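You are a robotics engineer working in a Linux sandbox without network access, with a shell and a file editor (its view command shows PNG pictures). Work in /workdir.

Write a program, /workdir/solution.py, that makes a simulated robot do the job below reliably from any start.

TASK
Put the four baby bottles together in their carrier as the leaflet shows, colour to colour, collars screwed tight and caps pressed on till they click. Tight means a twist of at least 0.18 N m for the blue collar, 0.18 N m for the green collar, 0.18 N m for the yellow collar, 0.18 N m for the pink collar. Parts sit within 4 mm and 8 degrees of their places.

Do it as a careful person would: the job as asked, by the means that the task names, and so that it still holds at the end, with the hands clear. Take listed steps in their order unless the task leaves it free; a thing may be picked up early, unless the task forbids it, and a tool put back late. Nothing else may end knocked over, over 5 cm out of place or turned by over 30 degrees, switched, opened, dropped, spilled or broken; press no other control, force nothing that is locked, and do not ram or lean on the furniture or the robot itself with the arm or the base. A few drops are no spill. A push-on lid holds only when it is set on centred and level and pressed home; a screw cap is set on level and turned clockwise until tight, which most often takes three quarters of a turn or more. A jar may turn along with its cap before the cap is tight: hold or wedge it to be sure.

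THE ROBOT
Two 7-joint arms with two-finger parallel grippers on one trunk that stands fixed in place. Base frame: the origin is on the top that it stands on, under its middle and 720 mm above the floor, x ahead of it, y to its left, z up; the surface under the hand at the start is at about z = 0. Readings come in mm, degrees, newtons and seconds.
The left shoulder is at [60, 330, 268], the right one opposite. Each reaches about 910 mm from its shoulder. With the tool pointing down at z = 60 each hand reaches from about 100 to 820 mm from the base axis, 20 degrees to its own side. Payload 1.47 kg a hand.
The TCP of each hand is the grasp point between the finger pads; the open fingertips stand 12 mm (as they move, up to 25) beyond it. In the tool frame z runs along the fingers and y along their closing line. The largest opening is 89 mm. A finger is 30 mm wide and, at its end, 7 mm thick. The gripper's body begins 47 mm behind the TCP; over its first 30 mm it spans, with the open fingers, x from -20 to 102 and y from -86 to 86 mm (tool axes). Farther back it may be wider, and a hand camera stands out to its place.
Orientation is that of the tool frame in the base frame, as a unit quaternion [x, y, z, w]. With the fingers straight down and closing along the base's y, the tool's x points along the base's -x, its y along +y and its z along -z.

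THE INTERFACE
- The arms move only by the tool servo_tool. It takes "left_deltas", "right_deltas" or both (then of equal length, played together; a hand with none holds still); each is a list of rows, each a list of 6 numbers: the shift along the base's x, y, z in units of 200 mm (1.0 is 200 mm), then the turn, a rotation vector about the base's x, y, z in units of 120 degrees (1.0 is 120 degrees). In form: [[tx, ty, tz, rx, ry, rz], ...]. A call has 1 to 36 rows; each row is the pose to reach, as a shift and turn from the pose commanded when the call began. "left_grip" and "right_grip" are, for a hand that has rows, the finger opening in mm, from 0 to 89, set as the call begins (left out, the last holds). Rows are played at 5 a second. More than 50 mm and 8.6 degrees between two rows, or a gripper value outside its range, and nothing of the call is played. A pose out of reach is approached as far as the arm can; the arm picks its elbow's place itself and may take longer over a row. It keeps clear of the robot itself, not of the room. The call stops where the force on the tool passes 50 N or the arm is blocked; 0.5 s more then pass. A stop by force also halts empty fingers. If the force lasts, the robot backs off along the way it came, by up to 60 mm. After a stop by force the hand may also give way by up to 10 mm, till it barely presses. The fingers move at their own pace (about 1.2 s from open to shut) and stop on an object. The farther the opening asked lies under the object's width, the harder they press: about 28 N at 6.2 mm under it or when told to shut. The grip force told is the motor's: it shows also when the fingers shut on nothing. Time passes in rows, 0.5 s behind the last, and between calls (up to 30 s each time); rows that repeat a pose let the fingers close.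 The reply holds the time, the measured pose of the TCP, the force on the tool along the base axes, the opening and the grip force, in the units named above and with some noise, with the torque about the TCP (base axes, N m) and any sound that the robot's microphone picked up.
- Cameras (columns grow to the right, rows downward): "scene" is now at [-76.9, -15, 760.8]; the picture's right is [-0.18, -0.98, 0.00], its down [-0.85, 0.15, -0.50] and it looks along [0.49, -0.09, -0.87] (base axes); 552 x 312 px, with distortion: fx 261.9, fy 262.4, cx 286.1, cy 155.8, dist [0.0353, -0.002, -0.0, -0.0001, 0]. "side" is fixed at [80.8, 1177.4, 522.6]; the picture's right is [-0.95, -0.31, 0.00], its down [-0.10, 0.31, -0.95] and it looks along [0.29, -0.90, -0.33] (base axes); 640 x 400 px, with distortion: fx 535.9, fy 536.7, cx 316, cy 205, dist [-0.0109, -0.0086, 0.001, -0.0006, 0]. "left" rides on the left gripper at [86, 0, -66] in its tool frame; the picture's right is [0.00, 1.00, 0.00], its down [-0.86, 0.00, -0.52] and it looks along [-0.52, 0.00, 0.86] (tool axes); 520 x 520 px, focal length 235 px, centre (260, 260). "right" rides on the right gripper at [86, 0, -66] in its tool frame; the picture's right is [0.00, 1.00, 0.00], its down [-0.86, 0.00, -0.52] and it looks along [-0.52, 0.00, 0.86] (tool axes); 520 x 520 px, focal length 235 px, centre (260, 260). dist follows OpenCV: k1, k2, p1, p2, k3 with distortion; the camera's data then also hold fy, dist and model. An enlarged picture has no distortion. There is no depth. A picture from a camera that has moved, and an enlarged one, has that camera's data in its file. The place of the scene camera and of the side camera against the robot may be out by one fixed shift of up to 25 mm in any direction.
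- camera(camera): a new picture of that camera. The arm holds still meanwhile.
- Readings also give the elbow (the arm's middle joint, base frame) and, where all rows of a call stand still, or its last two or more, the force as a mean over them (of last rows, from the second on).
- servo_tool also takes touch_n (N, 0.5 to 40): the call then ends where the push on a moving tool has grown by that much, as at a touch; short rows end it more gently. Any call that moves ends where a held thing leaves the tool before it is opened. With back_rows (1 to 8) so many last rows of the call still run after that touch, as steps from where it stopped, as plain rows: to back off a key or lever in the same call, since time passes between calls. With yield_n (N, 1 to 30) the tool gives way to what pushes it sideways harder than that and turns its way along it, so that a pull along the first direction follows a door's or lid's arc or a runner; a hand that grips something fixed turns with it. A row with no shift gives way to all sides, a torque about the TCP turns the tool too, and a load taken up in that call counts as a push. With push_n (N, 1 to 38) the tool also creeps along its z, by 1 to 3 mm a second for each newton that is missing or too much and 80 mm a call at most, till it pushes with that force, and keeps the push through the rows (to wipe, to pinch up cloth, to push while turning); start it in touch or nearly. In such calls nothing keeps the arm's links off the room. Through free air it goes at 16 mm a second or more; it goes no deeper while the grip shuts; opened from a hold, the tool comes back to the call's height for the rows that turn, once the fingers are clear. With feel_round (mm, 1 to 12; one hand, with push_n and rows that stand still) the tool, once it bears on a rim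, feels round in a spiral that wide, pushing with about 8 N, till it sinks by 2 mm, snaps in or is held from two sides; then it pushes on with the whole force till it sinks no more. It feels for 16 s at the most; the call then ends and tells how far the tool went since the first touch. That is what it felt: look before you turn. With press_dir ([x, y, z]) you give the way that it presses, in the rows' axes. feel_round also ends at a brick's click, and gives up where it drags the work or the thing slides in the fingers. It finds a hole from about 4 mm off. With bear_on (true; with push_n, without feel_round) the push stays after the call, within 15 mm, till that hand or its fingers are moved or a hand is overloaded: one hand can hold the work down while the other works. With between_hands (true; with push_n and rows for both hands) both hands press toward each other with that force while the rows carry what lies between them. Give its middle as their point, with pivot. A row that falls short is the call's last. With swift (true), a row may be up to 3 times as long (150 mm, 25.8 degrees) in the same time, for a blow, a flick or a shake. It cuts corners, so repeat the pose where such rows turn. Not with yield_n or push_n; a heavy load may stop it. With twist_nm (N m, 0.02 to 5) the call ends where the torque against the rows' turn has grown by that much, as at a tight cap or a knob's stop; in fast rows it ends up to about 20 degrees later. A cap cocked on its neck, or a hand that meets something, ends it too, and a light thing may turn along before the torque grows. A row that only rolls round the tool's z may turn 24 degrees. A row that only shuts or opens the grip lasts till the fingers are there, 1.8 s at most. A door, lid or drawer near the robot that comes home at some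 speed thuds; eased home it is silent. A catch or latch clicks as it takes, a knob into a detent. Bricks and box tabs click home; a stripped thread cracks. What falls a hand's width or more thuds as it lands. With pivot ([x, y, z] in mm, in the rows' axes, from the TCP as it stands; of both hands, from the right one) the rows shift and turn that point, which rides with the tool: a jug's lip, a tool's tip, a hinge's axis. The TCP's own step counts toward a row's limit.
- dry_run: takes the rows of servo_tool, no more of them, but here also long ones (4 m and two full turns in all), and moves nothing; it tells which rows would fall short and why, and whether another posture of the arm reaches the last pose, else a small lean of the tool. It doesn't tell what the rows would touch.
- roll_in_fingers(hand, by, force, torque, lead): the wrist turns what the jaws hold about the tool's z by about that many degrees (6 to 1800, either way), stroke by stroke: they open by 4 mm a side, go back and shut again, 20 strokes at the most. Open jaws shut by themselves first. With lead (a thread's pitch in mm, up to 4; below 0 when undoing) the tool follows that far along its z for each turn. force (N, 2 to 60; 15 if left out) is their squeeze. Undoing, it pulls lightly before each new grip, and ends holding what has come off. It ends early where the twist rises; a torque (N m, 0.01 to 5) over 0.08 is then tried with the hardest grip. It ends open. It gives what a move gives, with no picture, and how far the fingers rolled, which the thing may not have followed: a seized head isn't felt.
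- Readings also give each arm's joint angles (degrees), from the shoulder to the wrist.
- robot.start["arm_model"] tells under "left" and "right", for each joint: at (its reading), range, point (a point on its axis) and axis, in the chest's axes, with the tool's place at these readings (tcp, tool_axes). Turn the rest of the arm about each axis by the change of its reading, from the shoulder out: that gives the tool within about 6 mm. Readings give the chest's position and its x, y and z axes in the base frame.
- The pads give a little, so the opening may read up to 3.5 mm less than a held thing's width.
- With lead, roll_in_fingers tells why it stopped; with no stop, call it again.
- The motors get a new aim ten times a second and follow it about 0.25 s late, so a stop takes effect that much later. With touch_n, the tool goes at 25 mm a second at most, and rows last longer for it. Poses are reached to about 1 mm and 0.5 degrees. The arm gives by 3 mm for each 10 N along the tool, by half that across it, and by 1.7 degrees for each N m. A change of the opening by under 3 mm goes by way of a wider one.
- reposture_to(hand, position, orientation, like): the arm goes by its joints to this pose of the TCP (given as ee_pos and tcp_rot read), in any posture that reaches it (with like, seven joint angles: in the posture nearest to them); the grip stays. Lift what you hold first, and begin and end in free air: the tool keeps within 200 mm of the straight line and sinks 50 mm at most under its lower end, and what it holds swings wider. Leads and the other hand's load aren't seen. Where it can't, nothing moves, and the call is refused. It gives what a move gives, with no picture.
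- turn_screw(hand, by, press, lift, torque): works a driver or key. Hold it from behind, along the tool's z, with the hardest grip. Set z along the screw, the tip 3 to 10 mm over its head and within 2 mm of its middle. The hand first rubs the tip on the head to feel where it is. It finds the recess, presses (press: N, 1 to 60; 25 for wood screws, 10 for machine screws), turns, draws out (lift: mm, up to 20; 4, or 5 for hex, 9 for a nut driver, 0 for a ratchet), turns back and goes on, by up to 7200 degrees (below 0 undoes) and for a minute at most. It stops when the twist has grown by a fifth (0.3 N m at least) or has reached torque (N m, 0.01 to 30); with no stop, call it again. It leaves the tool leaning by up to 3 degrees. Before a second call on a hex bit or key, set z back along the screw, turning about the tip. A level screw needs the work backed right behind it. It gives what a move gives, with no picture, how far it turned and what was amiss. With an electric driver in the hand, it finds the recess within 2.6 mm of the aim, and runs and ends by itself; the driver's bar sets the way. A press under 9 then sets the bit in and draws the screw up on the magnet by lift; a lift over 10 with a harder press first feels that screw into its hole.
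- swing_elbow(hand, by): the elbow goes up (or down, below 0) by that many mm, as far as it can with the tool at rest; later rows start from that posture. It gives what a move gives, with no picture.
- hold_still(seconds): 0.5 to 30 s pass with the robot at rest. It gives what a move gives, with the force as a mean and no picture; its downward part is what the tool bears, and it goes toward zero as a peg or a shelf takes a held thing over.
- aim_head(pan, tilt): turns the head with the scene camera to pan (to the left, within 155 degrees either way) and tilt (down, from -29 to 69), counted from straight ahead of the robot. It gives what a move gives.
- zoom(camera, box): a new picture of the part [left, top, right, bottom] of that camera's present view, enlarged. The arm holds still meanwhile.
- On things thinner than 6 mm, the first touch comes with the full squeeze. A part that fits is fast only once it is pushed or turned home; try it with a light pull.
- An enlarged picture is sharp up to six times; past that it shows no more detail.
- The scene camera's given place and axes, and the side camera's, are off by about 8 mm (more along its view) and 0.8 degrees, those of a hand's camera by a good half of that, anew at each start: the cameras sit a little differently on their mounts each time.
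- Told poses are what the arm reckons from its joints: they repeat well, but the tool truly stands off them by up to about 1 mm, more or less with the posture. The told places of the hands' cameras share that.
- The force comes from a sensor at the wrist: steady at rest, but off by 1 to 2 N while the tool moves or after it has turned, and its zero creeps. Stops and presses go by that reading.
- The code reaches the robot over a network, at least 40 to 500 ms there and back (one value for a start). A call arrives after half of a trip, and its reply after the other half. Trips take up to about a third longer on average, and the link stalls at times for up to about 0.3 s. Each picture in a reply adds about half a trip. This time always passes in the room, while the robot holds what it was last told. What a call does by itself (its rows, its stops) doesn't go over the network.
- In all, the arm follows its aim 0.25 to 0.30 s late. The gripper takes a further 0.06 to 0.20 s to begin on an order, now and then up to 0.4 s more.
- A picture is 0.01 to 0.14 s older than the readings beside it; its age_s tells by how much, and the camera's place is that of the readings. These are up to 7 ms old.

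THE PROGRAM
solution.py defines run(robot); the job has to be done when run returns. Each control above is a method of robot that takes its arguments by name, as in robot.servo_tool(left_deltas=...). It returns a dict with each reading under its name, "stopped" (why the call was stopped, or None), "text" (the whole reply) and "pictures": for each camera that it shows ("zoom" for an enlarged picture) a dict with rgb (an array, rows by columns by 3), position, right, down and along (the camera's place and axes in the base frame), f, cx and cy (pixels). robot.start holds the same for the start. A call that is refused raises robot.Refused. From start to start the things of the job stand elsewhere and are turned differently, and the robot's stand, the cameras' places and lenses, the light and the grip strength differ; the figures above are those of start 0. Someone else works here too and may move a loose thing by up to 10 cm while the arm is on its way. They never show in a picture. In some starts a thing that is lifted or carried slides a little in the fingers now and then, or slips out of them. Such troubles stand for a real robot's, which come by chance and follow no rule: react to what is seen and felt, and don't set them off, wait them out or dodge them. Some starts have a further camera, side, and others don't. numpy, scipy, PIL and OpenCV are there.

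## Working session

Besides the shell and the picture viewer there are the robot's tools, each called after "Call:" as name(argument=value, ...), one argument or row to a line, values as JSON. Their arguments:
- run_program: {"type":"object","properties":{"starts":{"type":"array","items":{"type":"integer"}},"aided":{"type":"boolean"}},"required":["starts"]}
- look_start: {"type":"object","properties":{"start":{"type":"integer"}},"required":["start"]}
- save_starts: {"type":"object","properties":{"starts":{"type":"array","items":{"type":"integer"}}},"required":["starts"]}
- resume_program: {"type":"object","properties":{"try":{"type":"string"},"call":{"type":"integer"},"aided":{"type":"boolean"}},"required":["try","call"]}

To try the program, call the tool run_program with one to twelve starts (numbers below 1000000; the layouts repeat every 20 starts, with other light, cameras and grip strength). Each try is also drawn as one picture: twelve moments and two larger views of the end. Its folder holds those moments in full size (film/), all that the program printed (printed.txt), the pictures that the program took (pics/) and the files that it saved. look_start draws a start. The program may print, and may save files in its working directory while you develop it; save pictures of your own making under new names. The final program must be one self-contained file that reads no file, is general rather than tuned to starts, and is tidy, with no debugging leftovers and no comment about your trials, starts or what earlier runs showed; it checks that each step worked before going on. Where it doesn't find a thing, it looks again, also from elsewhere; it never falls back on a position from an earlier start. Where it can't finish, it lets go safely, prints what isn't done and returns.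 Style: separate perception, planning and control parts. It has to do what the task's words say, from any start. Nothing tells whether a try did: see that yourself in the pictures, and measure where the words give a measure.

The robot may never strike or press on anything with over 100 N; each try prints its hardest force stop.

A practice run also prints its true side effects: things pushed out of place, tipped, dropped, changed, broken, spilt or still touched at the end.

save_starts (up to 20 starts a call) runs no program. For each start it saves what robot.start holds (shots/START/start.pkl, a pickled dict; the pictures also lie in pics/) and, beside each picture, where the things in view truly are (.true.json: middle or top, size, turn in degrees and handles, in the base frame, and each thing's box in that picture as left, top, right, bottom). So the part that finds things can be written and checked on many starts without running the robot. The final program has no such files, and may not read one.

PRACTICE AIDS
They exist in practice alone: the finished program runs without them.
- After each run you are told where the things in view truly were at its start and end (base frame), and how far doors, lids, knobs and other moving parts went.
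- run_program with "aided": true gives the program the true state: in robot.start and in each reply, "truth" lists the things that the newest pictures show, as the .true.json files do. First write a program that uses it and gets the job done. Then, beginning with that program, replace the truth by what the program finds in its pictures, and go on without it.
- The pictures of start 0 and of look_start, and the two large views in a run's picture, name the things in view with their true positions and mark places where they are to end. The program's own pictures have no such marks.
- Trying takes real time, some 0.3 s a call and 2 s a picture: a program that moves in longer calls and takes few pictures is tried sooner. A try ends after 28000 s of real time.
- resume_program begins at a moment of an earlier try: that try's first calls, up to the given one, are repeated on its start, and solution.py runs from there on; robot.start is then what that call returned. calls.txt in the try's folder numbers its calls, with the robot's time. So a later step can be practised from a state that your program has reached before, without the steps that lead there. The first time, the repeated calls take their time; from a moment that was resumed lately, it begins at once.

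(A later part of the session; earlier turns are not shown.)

```bash
cd /workdir && cat src/d_find.py
```

```text
class Towel:
    """The cells of the table over which the pictures, from whatever side, all show cloth."""
    LEVELS = np.arange(3.0, 30.0, 6.0)

    def __init__(self, views, parts):
        near = TableGrid.mosaic(views, lambda v: np.dstack([v.cloth] * 2).astype(np.float32), 15.0)[..., 0] > 0.3
        points = TableGrid.points(0.0)[near][:, None] + np.outer(self.LEVELS, UP)
        seen, shown = np.zeros((2, *points.shape[:2]))
        for view in views if near.any() else ():
            plain = view.sees(points) & (np.linalg.norm(view.eye - points, axis=2) < 2.2 * view.eye[2])
            cloth = view.shows_cloth(points)
            ask = plain & ~cloth
            plain[ask] = ~blocked(points[ask], view.eye, parts)
            seen, shown = seen + plain, shown + (plain & cloth)
        covered = np.zeros(near.shape, np.uint8)
        covered[near] = (shown > 0.8 * seen).any(1)
        covered = patches(covered, cv2.erode(covered, disc(9)))
        depths = ndimage.distance_transform_edt(covered) * TableGrid.CELL
        self.cells, self.depths = TableGrid.points(0.0)[covered], depths[covered]
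        self.heights = covered * np.minimum(15 + depths, 55)
        self.gaps = ndimage.distance_transform_edt(~covered) * TableGrid.CELL + (0 if covered.any() else 1e3)
        self.middle = self.cells.mean(0) if covered.any() else None
        self.disturbed = False

    def gap(self, points):
        """How far the cloth is from each point, as seen from above."""
        return TableGrid.lookup(self.gaps, points)

    def touches(self, part):
        return self.gap(part.surface()).min() < 8

    def covers(self, points):
        return TableGrid.lookup(self.heights, points) > points[..., 2]


class Ground:
    """What covers the table: bare wood, a mat, or the towel."""
    MAT = 8.0

    def __init__(self, views):
        def layers(view):
            red, yellow = view.tones[..., 1], view.tones[..., 2]
            return np.dstack([(np.abs(red - 0.3 * yellow) < 0.09) & (np.abs(yellow) < 0.25), yellow < -0.35]).astype(np.float32)

        self.wood, grey = TableGrid.mosaic(views, layers, 0.0).transpose(2, 0, 1)
        grey = cv2.morphologyEx(np.uint8(grey > 0.6), cv2.MORPH_CLOSE, disc(5))
        self.mats = self.MAT * patches(grey, cv2.erode(grey, disc(25)))
        self.towel = Towel(views, ())

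    def floor(self, points):
        """How high a part stands at those points."""
        return TableGrid.lookup(self.mats, points)

    def height(self, points):
        return np.maximum(self.floor(points), TableGrid.lookup(self.towel.heights, points))

    def bare_places(self, room):
        """Points well away from the table's edges with that many mm of bare wood, or else of bare mat, all round."""
        wood, mat = (ndimage.distance_transform_edt(cover & (self.towel.heights == 0)) * TableGrid.CELL > room
                     for cover in (self.wood > 0.6, self.mats > 0))
        top = cv2.fillConvexPoly(np.zeros(wood.shape, np.uint8), cv2.convexHull(np.argwhere(wood.T).astype(np.int32)), 1)
        free = (wood | mat) & (ndimage.distance_transform_edt(np.pad(top, 1))[1:-1, 1:-1] * TableGrid.CELL > 70)
        return (TableGrid.points(0.0) + self.mats[..., None] * UP)[::6, ::6][free[::6, ::6]]


def find_leaflet(views, ground):
    """The leaflet: a wide, deep patch that is not wood, with wood before it and to both sides."""
    x, y = np.meshgrid(*[np.arange(-260, 261, TableGrid.CELL)] * 2, indexing="ij")
    half = Leaflet.HALF_WIDTH
    zones = ((x < 0) & (x > -20) & (abs(y) < half), (x > 0) & (x < 130) & (abs(y) < half),
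             (x > 0) & (x < 20) & (abs(y) < half), (x > 0) & (x < 30) & (abs(y) > half) & (abs(y) < half + 24))
    template = sum(weight * zone / zone.sum() for weight, zone in zip((1, -1, -1, 1), zones))
    match = cv2.filter2D(ground.wood, -1, template)
    foot = TableGrid.points(0.0)[np.unravel_index(match.argmax(), match.shape)]
    return fit_body(views, Leaflet(foot, np.eye(3)), (), ON_TABLE, (2.0, 1.2))


def best_views(views, point, count):
    """Pictures that show a place large and from different sides."""
    seeing = [v for v in views if v.sees(point + np.array([[0, 0, -12], [0, 0, 12]])).any()]
    chosen = []

    def worth(view):
        novelty = min([angle_between(view.eye - point, v.eye - point) for v in chosen] + [30])
        return (novelty + 5) * view.focal / np.linalg.norm(point - view.eye)

    while seeing and len(chosen) < count:
        chosen.append(max(seeing, key=worth))
        seeing.remove(chosen[-1])
    return chosen


@dataclass
class Sighting:
    part: Part
    score: float


UNUSUAL = ((0, 12, 25, 65, 80, 110, 125, 160, 175), (0, 0.02, 0.14, 0.14, 0.06, 0.06, 0.14, 0.14, 0.06))


def sight(views, guess, others, stiffness, steps=(3.0, 2.0, 1.2)):
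    """Fit a guessed part to the pictures and tell how well it then agrees with them."""
    views = best_views(views, guess.middle, 4)
    part = fit_body(views, guess, others, stiffness, steps)
    evidence = weigh(views, part, others, 1.5)
    sunk, afloat = max(-3 - part.lowest, 0), max(part.lowest - 12, 0)
    doubt = 0.02 * sunk + min(0.01 * afloat, 0.1) + np.interp(part.tilt, *UNUSUAL)
    return Sighting(part.above_table(), evidence.score * min(1.0, evidence.points / 25) - doubt)


def overlapping(a, b):
    core = a.origin + np.outer(np.linspace(0.15, 0.85, 5) * a.shape.height, a.axis)
    return b.distance(core).min() < 0.4 * a.shape.radius


class PartSearch:
    """Looks in pictures for some of the parts, beside the things whose places are known."""
    STANDING = [UP, -UP]
    FALLEN = STANDING + [heading(a) for a in range(0, 360, 30)] + [unit(heading(a) + UP) for a in range(0, 360, 45)]
    SURE, LEAST = 0.55, 0.28

    def __init__(self, views, ground, known, allowed):
        self.views, self.ground, self.known = views, ground, list(known)
        self.spots = {colour: [] for colour in PAINTS}
        for height in (20.0, 45.0):
            mosaic = TableGrid.mosaic(views, lambda v: v.paints, height)
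            for k, colour in enumerate(PAINTS):
                for spot in TableGrid.peaks(mosaic[..., k], height, 0.12, 40):
                    if allowed(spot) and all(np.linalg.norm((spot - s)[:2]) > 14 for s in self.spots[colour]):
                        self.spots[colour].append(spot)

    def find(self, wanted, guesses=()):
        """Sightings of the wanted parts, which are given as (kind, colour); guesses are tried besides the spots."""
        sightings = [sight(self.views, guess, self.known, looseness(6, 12)) for guess in guesses]
        sightings += self._try(set(wanted), self.STANDING, looseness([15, 15, 0.7], 1.0), self.known, 10)
        sure = [s.part for s in self._choose(sightings, wanted) if s.score > self.SURE]
        missing = {w for w in wanted if wanted.count(w) > sum((p.kind, p.colour) == w for p in sure)}
        sightings += self._try(missing, self.FALLEN, looseness([15, 15, 3], 12.0), self.known + sure, 4)
        parts = [s.part for s in self._choose(sightings, wanted)]
        return [sight(self.views, p, self.known + [o for o in parts if o is not p], looseness(2.0, 3.0), (1.2, 0.3))
                for p in parts]

    def _resting(self, kind, colour, spot, axis):
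        """A part with that axis on the table or on the carrier, with the middle of its paint over spot."""
        part = Part(kind, colour, spot - np.mean(SHAPES[kind].painted) * axis, axis)
        part = part.raised(self.ground.floor(spot) - part.lowest)
        for carrier in (body for body in self.known if isinstance(body, Carrier)):
            while carrier.distance(part.surface()).min() < -2:
                part = part.raised(4)
        return part

    def _try(self, sorts, axes, stiffness, others, most):
        parts = [o for o in others if isinstance(o, Part)]
        sightings = []
        for kind, colour in sorts:
            spots = [s for s in self.spots[colour] if all(p.distance(s[None])[0] > 8 for p in parts)]
            for spot in spots[:most]:
                rough = [sight(self.views, self._resting(kind, colour, spot, axis), others, stiffness, (3.5,))
                         for axis in axes]
                likely = [s.part for s in sorted(rough, key=lambda s: -s.score)[:3] if s.score > 0.08]
                fine = [sight(self.views, part, others, stiffness) for part in likely]
                sightings += fine + [sight(self.views, s.part.pointing(-s.part.axis), others, stiffness)
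                                     for s in fine if abs(s.part.tilt - 90) < 20]
        return sightings

    def _choose(self, sightings, wanted):
        """The set of sightings that explains the pictures best with no two parts in one place."""
        def best(pool, kinds):
            if not pool:
                return []
            first, rest = pool[0], pool[1:]
            options = [best(rest, kinds)]
            if first.part.kind in kinds:
                apart = [s for s in rest if not overlapping(s.part, first.part)]
                at = kinds.index(first.part.kind)
                options.append([first] + best(apart, kinds[:at] + kinds[at + 1:]))
            return max(options, key=lambda option: sum(s.score - self.LEAST for s in option))

        chosen = []
        for colour in PAINTS:
            pool, taken = [], [k for k in self.known if isinstance(k, Part)] + [s.part for s in chosen]
            for sighting in sorted(sightings, key=lambda s: -s.score):
                part = sighting.part
                rivals = taken + [s.part for s in pool if s.part.kind == part.kind]
                if part.colour == colour and sighting.score > self.LEAST and not any(overlapping(part, r) for r in rivals):
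                    pool.append(sighting)
            chosen += best(pool[:9], [kind for kind, paint in wanted if paint == colour])
        return chosen
```

```bash
cd /workdir && cat src/e_plan.py
```

```text
# ======================================================================================
# Planning
# ======================================================================================


class Chain:
    """One arm's kinematics, for many postures at once."""
    READY = np.array([0.0, 0.0, 0.0, 110.0, 0.0, 70.0, 0.0])

    def __init__(self, model, chest):
        self.at = np.radians(model["at"])
        self.low, self.high = np.radians(np.add(model["range"], [6, -6])).T
        self.pivots, self.axes = np.add(model["point"], chest), unit(model["axis"])
        self.tool = Pose(np.add(model["tcp"], chest), Rotation.from_matrix(np.transpose(model["tool_axes"])).as_matrix())
        self.base = self.pivots[0] * [1, 1, 0]
        self.side = np.sign(self.base[1])

    def forward(self, joints):
        """The tool's places and rotations, and each joint's pivot and axis."""
        rotation, shift = np.tile(np.eye(3), (len(joints), 1, 1)), 0.0
        pivots, axes = [], []
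        for pivot, axis, turn in zip(self.pivots, self.axes, (joints - self.at).T):
            pivots.append(rotation @ pivot + shift)
            axes.append(rotation @ axis)
            rotation = rotation @ Rotation.from_rotvec(np.outer(turn, axis)).as_matrix()
            shift = pivots[-1] - rotation @ pivot
        return rotation @ self.tool.position + shift, rotation @ self.tool.rotation, np.stack(pivots, 1), np.stack(axes, 1)

    def usual(self, pose):
        """A posture near the one in which the arm usually takes that pose."""
        azimuth = bearing(pose.backed(150).position - self.base)
        roll = (pose.attitude[0] - azimuth) % 360 - 180
        return self.READY + self.side * np.array([-azimuth, 0, 0, 0, 0, 0, roll])

    def solve(self, poses):
        """Joint angles for the poses, and which of the poses they reach."""
        places, rotations = map(np.array, zip(*poses))
        joints = np.radians([self.usual(pose) for pose in poses])
        for _ in range(30):
            place, rotation, pivots, axes = self.forward(joints)
            miss = np.c_[(places - place) / 300, Rotation.from_matrix(rotations @ rotation.mT).as_rotvec()]
            levers = np.concatenate([np.cross(axes, place[:, None] - pivots) / 300, axes], 2)
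            for _ in range(2):
                step = (levers @ np.linalg.solve(levers.mT @ levers + 1e-3 * np.eye(6), miss[..., None]))[..., 0]
                levers[((joints <= self.low) & (step < 0)) | ((joints >= self.high) & (step > 0))] = 0
            joints = np.clip(joints + step / np.maximum(np.abs(step).max(1, keepdims=True) / 0.4, 1), self.low, self.high)
        forearms = np.linspace(pivots[:, 3], pivots[:, 5], 8)
        clear = Trunk.post_distance(forearms).min(0) > 70
        return np.degrees(joints), clear & (np.linalg.norm(miss, axis=1) * 300 < 1.0)


@cache
def hand_cloud(opening):
    """Points (x, y, z, room wanted round it) on the outside of the hand and the wrist, in the tool frame."""
    cloud = [(0.0, 0.0, z, 62.0) for z in range(-170, -300, -40)]
    for low, high in gripper_boxes(opening):
        spacing, room = (8, 1.5) if high[2] > -40 else (14, 6.0)
        grid = np.array(list(product(*(np.linspace(a, b, int((b - a) / spacing) + 2) for a, b in zip(low, high)))))
        cloud += [(*point, room) for point in grid[box_distance(grid, low, high) > -1e-6]]
    return np.array(cloud)


def placed(cloud, poses):
    return np.array([cloud[:, :3] @ rotation.T + position for position, rotation in poses])


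def clearances(cloud, poses, bodies, ample=20.0):
    """For each pose and each body, the room left between the body and a cloud that rides on the tool."""
    points = placed(cloud, poses)
    wanted = np.broadcast_to(cloud[:, 3], points.shape[:2])
    room = np.empty((len(poses), len(bodies)))
    for k, body in enumerate(bodies):
        offset = points - body.middle
        near = np.einsum("ijk,ijk->ij", offset, offset) < (body.size + ample + wanted) ** 2
        gaps = np.full(near.shape, ample)
        gaps[near] = body.distance(points[near]) - wanted[near]
        room[:, k] = gaps.min(1)
    return room


@dataclass
class Grip:
    """A part as it sits in the tool frame, the width the fingers close to, and how awkward that is."""
    held: Part
    width: float
    effort: float = 0.0

    @staticmethod
    def on(part, lean, height, offset, bite, effort):
        """The fingers pinch the part at that height, offset along their width and bite behind their tips."""
        axis = about([0, 1, 0], -lean) @ -UP
        width = 2 * part.shape.radius_at(height + np.linspace(-bite, 2, 8)).max()
        pinch = np.array([offset, 0.0, finger_reach(width) - bite])
        return Grip(replace(part, origin=pinch - height * axis, axis=axis), width, effort)

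    def near(self, part, rotation):
        """The tool pose that holds the part so, turned as little as may be from that rotation."""
        rotation = swing(rotation @ self.held.axis, part.axis) @ rotation
        return Pose(part.origin - rotation @ self.held.origin, rotation)

    def fall(self, goal):
        """How far over a standing goal the part must be let go for the hand to stay off the table."""
        cloud = hand_cloud(round(self.width))
        overhang = ((self.held.origin - cloud[:, :3]) @ self.held.axis + cloud[:, 3]).max() - goal.origin[2]
        return min(overhang + 0.5, 12.0) if goal.tilt < 1 and overhang > 0 else 0.0

    def pads(self, opening):
        """Points in the tool frame that the fingertips sweep as they shut."""
        across = np.linspace(self.width - 2, opening + 2, 3) / 2
        return np.array(list(product((-12, -4, 4, 12), [*across, *-across], finger_reach(self.width) - np.arange(0, 21, 7))))

    def poses(self, part):
        """The tool poses, all round the part's axis, that hold it so."""
        first = self.near(part, Pose.facing(part.origin, bearing(part.axis)).rotation if part.tilt < 170 else np.eye(3))
        return [self.near(part, about(part.axis, turn) @ first.rotation) for turn in range(0, 360, 15)]


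def upright_grips(part):
    """Grips from over the part's top that leave its foot free."""
    lowest = {"bottle": 95.5, "teat": 11.3, "collar": 2.5, "cap": 11.0}[part.kind]
    for lean in (0, 10, -10, 20, -20, 28, -28):
        offset, (cos, sin, _) = -7 * np.clip(lean / 20, -1, 1), np.abs(heading(lean))
        yield Grip.on(part, lean, lowest + (15 - abs(offset)) * sin + 5 * cos, offset, 5, abs(lean) / 10)


def side_grips(part, leans):
    """Grips at so many degrees to the part's axis, for turning it over."""
    heights = {"bottle": (50, 66), "teat": (8.5,), "collar": (7,), "cap": (15,)}[part.kind]
    for (rank, lean), height, offset, bite in product(enumerate(leans), heights, (0, -8, 8), (10, 5)):
        yield Grip.on(part, lean, height, offset, bite, 0.5 * rank + abs(offset) / 8 + (10 - bite) / 5)


class Stance(NamedTuple):
    """A pose at which to take or leave a part, and how wide to open there."""
    cost: float
    pose: Pose
    opening: float


class Transfer(NamedTuple):
    hand: str
    part: Part
    grip: Grip
    pick: Stance
    goal: Part


STAND_OFF = 65.0
FAR_REACH, PULL = 800.0, 180.0
LEAD_IN = {"bottle": 42.0, "teat": 30.0, "collar": 58.0, "cap": 52.0}
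RIGHTS_ITSELF = {"bottle": 8, "teat": 22, "collar": 35, "cap": 20}
LIES_AT = {"bottle": 90, "teat": 110, "collar": 90, "cap": 102}


class GripPlanner:
    """Chooses hands, grips and poses that keep clear of what is on the table."""

    def __init__(self, table, chains):
        self.table, self.chains = table, chains
        self.shunned = []

    def shun(self, hand, pose):
        """Remember that a pose did not work."""
        self.shunned.append((hand, pose))

    def next_transfer(self, part, seat):
        """The transfer that seats the part, else one that brings it nearer to that, else None."""
        def near(body, room):
            gaps = {other: body.distance(other.surface()).min() for other in self.table.loose if other is not part}
            return sorted((other for other, gap in gaps.items() if gap < room), key=gaps.get)

        direct = [] if self.table.ground.towel.touches(part) else [(HANDS, part, upright_grips(part), [seat])]
        attempts = in_turn(*map(self._clearings, near(seat, 3)), direct, *map(self._clearings, [part, *near(part, 70)]))
        return next(filter(None, (self.transfer(*attempt) for attempt in attempts)), None)

    def _clearings(self, part):
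        """Hands, grips and goals for taking the part to another, free place.

        The towel may cling to a part that it touches. So the farther hand draws such a part off, which leaves the nearer
        one free to hold the cloth; where it cannot, the nearer hand first brings the part within its reach."""
        towel = self.table.ground.towel
        if not towel.touches(part):
            yield from self._moves(HANDS, part, self.free_spots(part))
            return
        near, far = Trunk.hands(towel.middle)
        if np.linalg.norm((part.middle - self.chains[far].base)[:2]) < FAR_REACH + 40:
            yield from self._moves([far], part, self.free_spots(part, np.linalg.norm(part.middle - towel.middle) + PULL))
        yield from self._moves([near], part, self._meeting_spots(part, far))

    def _moves(self, hands, part, spots):
        """Ways to take the part to one of the spots: upright if possible, else nearly so, else on its side."""
        standing = [self._tilted(part, spot, 0) for spot in spots]
        yield hands, part, upright_grips(part), standing
        yield hands, part, side_grips(part, (55, 62, 45, -38)), standing
        if part.tilt > 25:
            teetering = [self._tilted(part, spot, RIGHTS_ITSELF[part.kind], turn).raised(fall)
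                         for fall, spot, turn in product((0, 4), spots[:4], (0, 180))]
            yield hands, part, side_grips(part, (86, -56, 76, -62, -46)), teetering
            lying = [self._tilted(part, spot, LIES_AT[part.kind]) for spot in spots]
            yield hands, part, side_grips(part, (90, 110, 135, -135, 145, -145)), lying

    @staticmethod
    def _tilted(part, spot, tilt, turn=0):
        """The part on the table at spot, tilted toward the nearer arm or by a turn off that direction."""
        toward = heading(bearing(Trunk.COLUMNS[int(spot[1] < 0)] - spot[:2]) + turn)
        axis = about(np.cross(UP, toward), tilt) @ UP
        part = replace(part, origin=spot - part.shape.height / 2 * axis, axis=axis)
        return part.raised(spot[2] - part.lowest)

    def free_spots(self, part, off_towel=0.0):
        """Free places for the part that are handy for the arms, and at least so far from the towel's middle."""
        spots, room = self._bare_spots(part)
        reach = np.linalg.norm(spots[:, None, :2] - Trunk.COLUMNS, axis=2)
        costs = (np.abs(reach.min(1) - 470) + 2 * np.maximum(reach.max(1) - 680, 0) * (part.tilt < 25)
                 + 0.4 * np.linalg.norm(spots - part.middle, axis=1) + 3 * np.maximum(90 - room, 0) + 300 * (spots[:, 2] > 0))
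        if off_towel:
            costs += 10 * np.maximum(off_towel - np.linalg.norm(spots - self.table.ground.towel.middle, axis=1), 0)
        return self._scattered(spots, costs, part)

    def _meeting_spots(self, part, hand):
        """Free places for the part, as near to the towel as may be, from which that hand can take it."""
        spots, room = self._bare_spots(part)
        costs = (np.linalg.norm(spots - part.middle, axis=1) + np.linalg.norm(spots - self.table.ground.towel.middle, axis=1)
                 + 10 * np.maximum(np.linalg.norm(spots - self.chains[hand].base, axis=1) - FAR_REACH, 0)
                 + 2 * np.maximum(70 - room, 0))
        return self._scattered(spots, costs, part)

    def _bare_spots(self, part):
        """Bare places on the table that have room round them, and that room."""
        spots = self.table.ground.bare_places(35)
        bodies = self.table.things(part) + self.table.fixtures("left")
        room = np.min([self.table.ground.towel.gap(spots)] + [body.distance(spots + 10 * UP) for body in bodies], axis=0)
        return spots[room > 50], room[room > 50]

    @staticmethod
    def _scattered(spots, costs, part, count=10):
        """The cheapest of the spots that lie well apart from each other and from the part."""
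        chosen = [part.middle]
        for spot in spots[np.argsort(costs)]:
            if len(chosen) <= count and all(np.linalg.norm(spot - other) > 70 for other in chosen):
                chosen.append(spot)
        return chosen[1:]

    def transfer(self, hands, part, grips, goals):
        """The best way to bring the part to one of the goals with one of the grips, or None."""
        best, least = None, np.inf
        options = [(grip.effort + np.linalg.norm(part.middle - self.chains[hand].base) / 300, hand, grip)
                   for grip, hand in product(grips, hands)]
        for effort, hand, grip in sorted(options, key=lambda option: option[0]):
            pick = effort + 0.5 < least and self.stance(hand, grip, part, part)
            for rank, goal in enumerate(goals if pick else []):
                fall = grip.fall(goal)
                cost, goal = effort + pick.cost + 0.3 * rank + fall / 4, goal.raised(fall) if fall else goal
                drop = cost + 0.5 < least and self.stance(hand, grip, goal, part)
                if drop and cost + drop.cost < least:
                    best, least = Transfer(hand, part, grip, pick, goal), cost + drop.cost
        return best

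    def stance(self, hand, grip, part, *gone, like=None):
        """The best pose round the part's axis for that grip, with a way in and a way out, or None.

        Where like gives a pose, those that are turned little from it come first."""
        chain, things, fixtures = self.chains[hand], self.table.things(*gone), self.table.fixtures(hand)
        poses = [pose for pose in grip.poses(part) if self._tenable(chain, pose, grip.width)]
        if not poses:
            return None
        ways = [pose.backed(STAND_OFF) for pose in poses] + [pose.raised(LEAD_IN[part.kind]) for pose in poses]
        joints, reached = chain.solve(poses + ways)
        strain = np.where(reached, self._strain(joints), np.inf).reshape(3, -1).max(0)
        strain += [self._doubt(hand, pose) + self._sight_cost(pose.backed(STAND_OFF), part, things) for pose in poses]
        strain += [like.apart(pose)[1] / 10 if like else 0.0 for pose in poses]
        stances = []
        for spare, effort in ((14, 0.0), (7, 2.0)):
            opening = round(grip.width + spare)
            open_ways = clearances(hand_cloud(opening), ways, things + fixtures).min(1).reshape(2, -1).min(0) > 2
            effort += 20 * self.table.ground.towel.covers(placed(grip.pads(opening), poses)).mean(1)
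            costs = np.where(open_ways, strain + effort + self._crowding(poses, opening, part, things + fixtures), np.inf)
            stances += [Stance(cost, pose, opening) for cost, pose in zip(costs, poses) if cost < np.inf]
            if costs.min() < 2:
                break
        return min(stances, key=lambda stance: stance.cost, default=None)

    def _turns(self, hand, places, opening, bodies):
        """Poses, clockwise from one to the next, that point down at the first place, and the cost of each.

        The cost is infinite unless the hand, turned so, can be at all the places."""
        chain = self.chains[hand]
        yaws = bearing(places[0] - chain.base) + np.arange(315, 30, -15)
        poses = [Pose.facing(place, yaw) for place in places for yaw in yaws]
        joints, reached = chain.solve(poses)
        clear = clearances(hand_cloud(opening), poses, bodies + self.table.fixtures(hand)).min(1) > 2
        costs = np.where(reached & clear, self._strain(joints), np.inf).reshape(len(places), -1).max(0)
        return poses[:len(yaws)], costs

    def stroke(self, part, tcp, opening):
        """The hand, the first pose and the angle of the longest clockwise turn that can be made straight over the part."""
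        beside = [t for t in self.table.things() if np.linalg.norm((t.middle - part.middle)[:2]) > 20]
        strokes = []
        for hand in HANDS:
            poses, costs = self._turns(hand, [tcp, tcp + 40 * UP], opening, beside)
            for run in (list(run) for free, run in groupby(range(len(poses)), lambda k: costs[k] < np.inf) if free):
                cost = -len(run) / 4 + costs[run].min() + self._doubt(hand, poses[run[0]]) + (hand == "left")
                strokes.append((cost, hand, poses[run[0]], 15.0 * (len(run) - 1)))
        return min(strokes, key=lambda stroke: stroke[0])[1:] if strokes else None

    def on_towel(self, place, opening, way):
        """The hand, and a pose on the cloth near place from which it can make the shifts of that way; or None."""
        towel = self.table.ground.towel
        spots = towel.cells[towel.depths > 10]
        for spot in spots[np.argsort(np.linalg.norm(spots - place, axis=1))[:600:5]]:
            tcp = spot + finger_reach(opening) * UP
            for hand in Trunk.hands(spot):
                poses, costs = self._turns(hand, [tcp, *(tcp + shift for shift in way)], opening, self.table.things())
                costs += [self._doubt(hand, pose) for pose in poses]
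                if costs.min() < 10:
                    return hand, poses[costs.argmin()]
        return None

    def pins(self, hand, part, holder):
        """Poses in which that hand's shut fingertips hold the towel down beside the part that the holder has taken."""
        towel, chain = self.table.ground.towel, self.chains[hand]
        bodies = self.table.things() + self.table.fixtures(hand) + [part, holder]
        gaps = np.linalg.norm((towel.cells - part.middle)[:, :2], axis=1) - part.shape.radius
        order = np.argsort(np.abs(gaps - 40) - 2 * np.minimum(towel.depths, 20))
        for spot in towel.cells[order[:600:10]]:
            away = about(np.cross(UP, spot - holder.pose.backed(150).position), 20)
            turns = [away @ Pose.facing(spot, bearing(spot - chain.base) + yaw).rotation for yaw in range(45, 316, 30)]
            poses = [Pose(spot + 3 * UP, rotation).backed(finger_reach(0)) for rotation in turns]
            ways = poses + [pose.raised(STAND_OFF) for pose in poses]
            joints, reached = chain.solve(ways)
            room = clearances(hand_cloud(0), ways, bodies, 40).min(1)
            costs = np.where(reached & (room > 12), self._strain(joints) - room / 15, np.inf).reshape(2, -1).max(0)
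            if costs.min() < 5:
                yield poses[costs.argmin()]

    @staticmethod
    def _tenable(chain, pose, width):
        """Whether the hand stays over the table, leans no more than it can, and is near enough to its arm."""
        cloud = hand_cloud(round(width))
        return (angle_between(pose.rotation[:, 2], -UP) < 66 and (placed(cloud, [pose])[0, :, 2] - cloud[:, 3]).min() > 0
                and np.linalg.norm(pose.backed(247).position - chain.pivots[1]) < 730)

    @staticmethod
    def _strain(joints):
        """The cost of each posture's nearness to the arm's limits."""
        swivel, elbow, wrist = np.abs(joints[:, [2, 3, 6]]).T
        return wrist / 400 + np.maximum([swivel - 25, 40 - elbow, 2 * (elbow - 168), wrist - 140], 0).sum(0) / 8

    def _doubt(self, hand, pose):
        tried = sum(who == hand and (pose.apart(failed) < (40, 25)).all() for who, failed in self.shunned)
        return 12.0 * tried + (angle_between(pose.rotation[:, 2], -UP) / 50) ** 2

    def _sight_cost(self, hover, part, things):
        """How much the things beside the part, and the towel, hide of it and of what it stands on."""
        line = np.linspace(part.middle * [1, 1, 0] + 10 * UP, part.middle, 6)
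        eye = hover.position + hover.rotation @ [86, 0, -66]
        beside = [t for t in things if isinstance(t, Part) and 30 < np.linalg.norm((t.middle - part.middle)[:2]) < 130]
        veiled = self.table.ground.towel.covers(part.middle + np.outer(range(10, 70, 10), unit(eye - part.middle)))
        return 3.0 * (blocked(line, eye, beside).mean() + veiled.mean())

    def _crowding(self, poses, opening, part, bodies):
        """The cost of the open hand's nearness to the bodies at each pose; infinite where it would touch them."""
        cloud = hand_cloud(opening)
        room = clearances(cloud, poses, bodies)
        points = placed(cloud, poses)
        sunk = np.maximum(self.table.ground.height(points) - points[..., 2], 0).max(1)
        cost = (np.maximum(10 - room, 0) ** 2).sum(1) / 20 + sunk / 4
        return np.where((room.min(1) > 0) & (clearances(cloud, poses[:1], [part]) > -1).all(), cost, np.inf)


class RoutePlanner:
    """Finds ways for a hand, and what it holds, round its arm's column and over the things on the table."""
    CRUISE = 200.0

    def __init__(self, table, chains):
        self.table, self.chains = table, chains
        self.random = np.random.default_rng(0)

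    def routes(self, hand, start, joints, goal, opening, held, company):
        """Lists of poses that lead from start to goal clear of everything and of the company, the plainest first."""
        chain, cloud = self.chains[hand], hand_cloud(round(opening))
        if held:
            cloud = np.r_[cloud, np.pad(held.surface(), ((0, 0), (0, 1)), constant_values=3.0)]
        floor = 0.0 if held or (start.apart(goal) < (60, 20)).all() else self.CRUISE
        first, last = self._polar(chain, start, joints), self._polar(chain, goal, chain.usual(goal))
        for vias in self._detours(first, last):
            sweep = self._sweep(chain, [first, *vias, last])
            lifts = self._lifts(sweep, cloud, floor, self.table.fixtures(hand) + company)
            if lifts is not None:
                route = [pose.raised(lift) for pose, lift in zip(sweep, lifts)]
                if chain.solve(route[1:])[1].all():
                    yield route + [goal]

    @staticmethod
    def _polar(chain, pose, joints):
        """The pose as azimuth, radius and height about the arm's column, yaw against the azimuth, roll and pitch."""
        offset, (yaw, roll, pitch) = pose.position - chain.base, pose.attitude
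        azimuth, wrist = bearing(offset), 180 + chain.side * joints[6]
        return np.array([azimuth, np.hypot(*offset[:2]), offset[2], wrist + (yaw - azimuth - wrist + 180) % 360 - 180, roll, pitch])

    def _detours(self, first, last):
        """Sets of poses to pass through: a straight line, then arcs, then ones drawn at random."""
        thirds = np.linspace(first, last, 4)[1:3]
        least = min(first[1], last[1], 260)
        sag = 0.9 * thirds[:, 1].mean() * (1 - np.cos(np.radians(first[0] - last[0]) / 2))
        for inward in (sag, sag + 60, sag + 140, 0, -80):
            yield [np.r_[via[0], max(via[1] - inward, least), via[2:]] for via in thirds]
        for _ in range(150):
            ends = [first + self.random.uniform(0, 0.6) * (last - first), last + self.random.uniform(0, 0.6) * (first - last)]
            yield [np.r_[end[0], self.random.uniform(least, max(end[1], 330)), end[2:] + self.random.normal(0, [20, 35, 3, 3])]
                   for end in ends]

    @staticmethod
    def _sweep(chain, knots):
        steps = [knots[0]]
        for a, b in zip(knots, knots[1:]):
            length = np.linalg.norm([np.radians(b[0] - a[0]) * max(a[1], b[1]), *(b - a)[1:3]])
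            steps += list(np.linspace(a, b, 2 + int(max(length / 28, np.abs(b - a)[3:].max() / 12)))[1:])
        return [Pose.facing(chain.base + radius * heading(azimuth) + height * UP, azimuth + yaw, roll, pitch)
                for azimuth, radius, height, yaw, roll, pitch in steps]

    def _lifts(self, poses, cloud, floor, fixtures):
        """How far to raise each pose so that the way rises once and falls once; None where that does not help."""
        things = self.table.things()
        if clearances(cloud, [pose.raised(150) for pose in poses[1:]], fixtures[:1]).min() < -1:
            return None
        points = placed(cloud, poses)
        ground = self.table.ground.height(points) if self.table.ground else 0.0
        lifts = np.maximum((ground + 20 + cloud[:, 3] - points[..., 2]).max(1), [floor - p.position[2] for p in poses]).clip(0)
        wanted = np.r_[[12.0] * len(things), np.minimum(clearances(cloud, poses[:1], fixtures)[0] - 1, 0)]
        unsure = np.arange(len(poses))
        for _ in range(15):
            unsure = unsure[(clearances(cloud, [poses[k].raised(lifts[k]) for k in unsure], things + fixtures) < wanted).any(1)]
            if not len(unsure):
                rising, falling = np.maximum.accumulate(lifts), np.maximum.accumulate(lifts[::-1])[::-1]
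                return ndimage.maximum_filter1d(np.minimum(rising, falling), 3)
            lifts[unsure] += 15
        return None
```

```bash
cd /workdir && cat exp/e18.py; cat exp/pl13.py; ls runs/032_start82 runs/032_start93; ./lg 032_start82 100 140 230 | tail -40
```

```text
def _variant(tag):
    for k in range(50):
        try: _os.mkdir(f"/tmp/variant_{tag}_{k}"); return k
        except FileExistsError: pass
class _Free(Exception): pass
_nt = GripPlanner.next_transfer
def _nt2(s, part, seat):
    if not s.table.ground.towel.touches(part) and part.tilt < 20: raise _Free
    return _nt(s, part, seat)
GripPlanner.next_transfer = _nt2
def _free(table, fitter, kind, colour):
    table.seat = lambda k, c: Part(*Table.sort(k, c), table.carrier.well(c) + 104 * UP)
    for _ in range(5):
        try: fitter.seat(kind, colour)
        except _Free: print("free", kind, colour); break
        except Mishap as m: print("Setback", m); fitter.recover()
    del table.seat
def _shoot(fitter, tag):
    t = fitter.table.ground.towel; views = []
    for arm, v in fitter.scout._circle(t.middle):
        views += [v, arm.zoom(np.r_[t.cells, t.cells + 50 * UP])]
    for v in views: v.paints = v.tones = None
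    with open(f"views_{tag}.pkl", "wb") as f: _Pickler(f).dump(views)
def assemble(table, fitter):
    scout, draper = fitter.scout, fitter.draper
    _save(fitter)
    if table.missing():
        v = _variant("e18"); t = table.ground.towel
        tip = t.cells[t.cells[:, 1].argmax()]; out = unit(tip - t.middle)
        print("variant", v, "tip", tip, "middle", t.middle)
        if v == 0: draper.fold(tip, -60 * out, 90)
        if v == 1: draper.fold(tip, -110 * out, 130)
        if v == 2: draper.fold(tip, -170 * out, 280)
        if v == 3: draper.fold(tip, np.array([-110., -90, 0]), 160)
        _shoot(fitter, "a"); _save(fitter)
        raise _Abort
    part = min(table.loose, key=lambda p: table.ground.towel.gap(p.surface()).mean())
    _free(table, fitter, part.kind, part.colour)
    print("put back", draper.put_back()); raise _Abort
import sys,time; sys.path.insert(0,'/workdir')
import os; os.chdir('/tmp')
import importlib.util, numpy as np
spec=importlib.util.spec_from_file_location('solution','/workdir/solution.py'); S=importlib.util.module_from_spec(spec); sys.modules['solution']=S; spec.loader.exec_module(S)
import cv2, tools
ims=[]
for path in ('020_start33/state_141','020_start24/state_137','029_start42/state_222'):
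    f=S._load(f'/workdir/runs/{path}.pkl',None); T=f.table; tw=T.ground.towel
    arm=f.mover.arms['right']
    if arm.grip:
        p=arm.pose.to_base(arm.grip.held); p=p.upright(); p=p.raised(-p.lowest); T.loose.append(p)
    touching=[p for p in T.loose if tw.touches(p)]
    print(path,'towel',tw.middle,[(p.name,p.middle) for p in touching])
    im=np.zeros((*T.ground.wood.shape,3),np.uint8); im[...,1]=T.ground.wood*90; im[T.ground.mats>0]=120; im[tw.heights>0]=(200,40,40)
    im=cv2.resize(im,None,fx=2,fy=2,interpolation=0)
    px=lambda q:(int((q[1]-S.TableGrid.Y[0])/2),int((q[0]-S.TableGrid.X[0])/2))
    for p in T.parts(): cv2.circle(im,px(p.middle),12,(255,255,255),1)
    cv2.circle(im,px([60,330]),400,(255,255,0),1)
    for p in touching[:1]:
        for step in range(2):
            t0=time.time(); tr=f.planner.next_transfer(p,T.seat(p.kind,p.colour))
            print('  ',tr and (tr.hand,round(S._lean(tr.grip)),tr.pick.cost,tr.pick.pose.attitude,tr.goal.middle),f'{time.time()-t0:.1f}s')
            if not tr: break
            cv2.arrowedLine(im,px(p.middle),px(tr.goal.middle),(0,255,255),1)
            if tr.hand=='left':
                hp=tr.pick.pose.raised(25); t0=time.time(); T.loose.remove(p)
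                for pose in S.islice(f.planner.pins('right',hp.to_base(tr.grip.held),S.Hand(hp,tr.grip.width)),3): print('     pin',pose.position,pose.attitude); cv2.circle(im,px(pose.position),3,(255,0,255),-1)
                print(f'{time.time()-t0:.1f}s'); break
            # pretend that the towel follows
            shift=(tr.goal.middle-p.middle)*[1,1,0]; T.loose.remove(p); p=tr.goal; T.loose.append(p)
            k=np.round(shift[:2]/4).astype(int); tw.cells=tw.cells+shift; tw.middle=tw.middle+shift; tw.gaps=np.roll(tw.gaps,k,(0,1)); tw.heights=np.roll(tw.heights,k,(0,1))
    ims.append(im[60:430,60:560][::-1,::-1].copy())
tools.montage(ims,3,'/workdir/view/a.png',1)
runs/032_start82:
calls.txt
film
film.png
fits.pkl
log.txt
pics
printed.txt
solution.py
state_118.pkl
state_146.pkl
views_a.pkl

runs/032_start93:
calls.txt
film
film.png
fits.pkl
log.txt
pics
printed.txt
solution.py
state_127.pkl
#100 [113] r 13 {right_grip: 88.0} [326.3 16.8 219.6] [-86. -0. -0.] F [0.7, 0.7, 3.6] Mz 0.0 w 88.8 0
#104 [116] r 12 {right_grip: 88.0} [289.2 -17.7 220.4] [-6. 0. 0.] F [0.1, 0.0, 0.5] Mz -0.02 w 88.8 0
#106 [116] _calibrate -> right [328.7 -22.4 -0. ] [0.51, 0.31, 0.53, 0.52]
#108 [122] r 17 {right_grip: 88.0} [ 471.5 -553.4 220. ] [-88. -0. 0.] F [0.4, 1.0, 3.4] Mz -0.01 w 88.8 0
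#111 [125] r 11 {right_grip: 88.0} [ 513.3 -583.2 219.5] [-167. 0. -0.] F [0.8, 1.2, 4.8] Mz 0.0 w 88.8 0
#114 [129] r 13 {right_grip: 88.0} [ 482.4 -630.9 220.1] [103. -0. -0.] F [0.8, 1.2, 4.1] Mz -0.01 w 88.8 0
#117 [132] r 12 {right_grip: 88.0} [ 436.8 -608.2 220.5] [22. -0. -0.] F [0.5, 0.1, 1.3] Mz -0.01 w 88.8 0
#118 [132] trace_towel -> 4 views, middle [ 468.6 -588.4 0. ] cells 1724 touching []
#118 [132] _find -> 24 views, gone [] [0.81, 0.82, 0.6, 0.78, 0.78, 0.71, 0.81, 0.68, 0.63, 0.8, 0.67, 0.71, 0.68, 0.63, 0.53]
#118 [132] survey -> carrier [328.7 -22.4 -0. ] 89.8 leaflet [505. 26.2 0. ] missing [(collar, pink)] [(left, array([-2.8, 0.8, 4.8]), array([0.3, 0.1, 0.2])), (right, array([-3.9, 0.1, -3.8]), array([-0.2, 0. , 0.1]))]
 green collar [ 452.9 -434.1 14.9] t8.8
 yellow collar [ 323.1 -350.4 20. ] t11.1
#118 [132] on_towel [ 524. -480. 0.] 36 [array([ 0., 0., 90.]), array([-27.3, -53.4, 90. ]), array([-27.3, -53.4, 50. ])]
#118 [132] on_towel -> right [ 524. -492. 24.2] [160.8 0. 0. ]
#118 [132] straighten right drift 47
#120 [141] r 4 {} [ 436.6 -607.9 309.9] [22. 0. 0.] F [0.3, 0.2, 0.9] Mz -0.01 w 88.8 0
#121 [143] r 0 {} reposture_to [ 436.9 -608. 310.1] [22. -0. 0.] F [0.3, 0.3, 1.1] Mz -0.01 w 88.8 0
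#121 [143] straighten -> True
#123 [148] r 21 {right_grip: 36.0} [ 523.1 -491.4 114.1] [161. 0. 0.] F [0.7, 1.4, 4.8] Mz -0.02 w 35.6 0
#124 [153] r 13 {touch_n: 4} [ 524.8 -492.8 26.5] [161. 0. 0.] F [0.2, -0.3, 1.5] Mz 0.01 w 36.0 0 stopped in row 13: touch
#125 [160] r 8 {push_n: 7, right_grip: 0.0} [ 526.4 -493.5 26.3] [161. 0. 0.] F [0.6, -0.7, 6.7] Mz 0.01 w 2.8 10
#126 [161] r 3 {} [ 524.7 -492.7 61.4] [161. 0. 0.] F [-0.1, 0.0, -0.2] Mz 0.0 w 2.8 9
#127 [163] r 5 {} [ 496.6 -545.1 114.7] [161. -0. -0.] F [0.0, 0.0, -0.1] Mz 0.0 w 2.8 10
#128 [165] r 7 {touch_n: 3} [ 496.8 -545.8 74.1] [161. 0. -0.] F [0.2, 0.2, 0.3] Mz 0.0 w 2.8 10
#129 [167] r 1 {right_grip: 46.0} [ 496.7 -545.5 73.7] [161. 0. -0.] F [0.1, 0.0, 0.1] Mz 0.0 w 45.6 0
#130 [168] r 3 {} [ 497.1 -545.3 144.2] [161. 0. -0.] F [0.2, -0.1, -0.1] Mz 0.0 w 45.6 0
#132 [172] r 17 {right_grip: 88.0} [ 466.5 -548.8 220.2] [-87. -0. -0.] F [-0.2, -0.5, -1.3] Mz -0.01 w 87.6 0
#136 [176] r 12 {right_grip: 88.0} [ 508.1 -579.3 219.1] [-167. 0. 0.] F [0.1, -0.2, 0.1] Mz -0.01 w 87.6 0
#140 [180] r 13 {right_grip: 88.0} [ 477. -628.1 220. ] [103. -0. 0.] F [0.0, -0.2, -0.9] Mz 0.0 w 87.6 0
```

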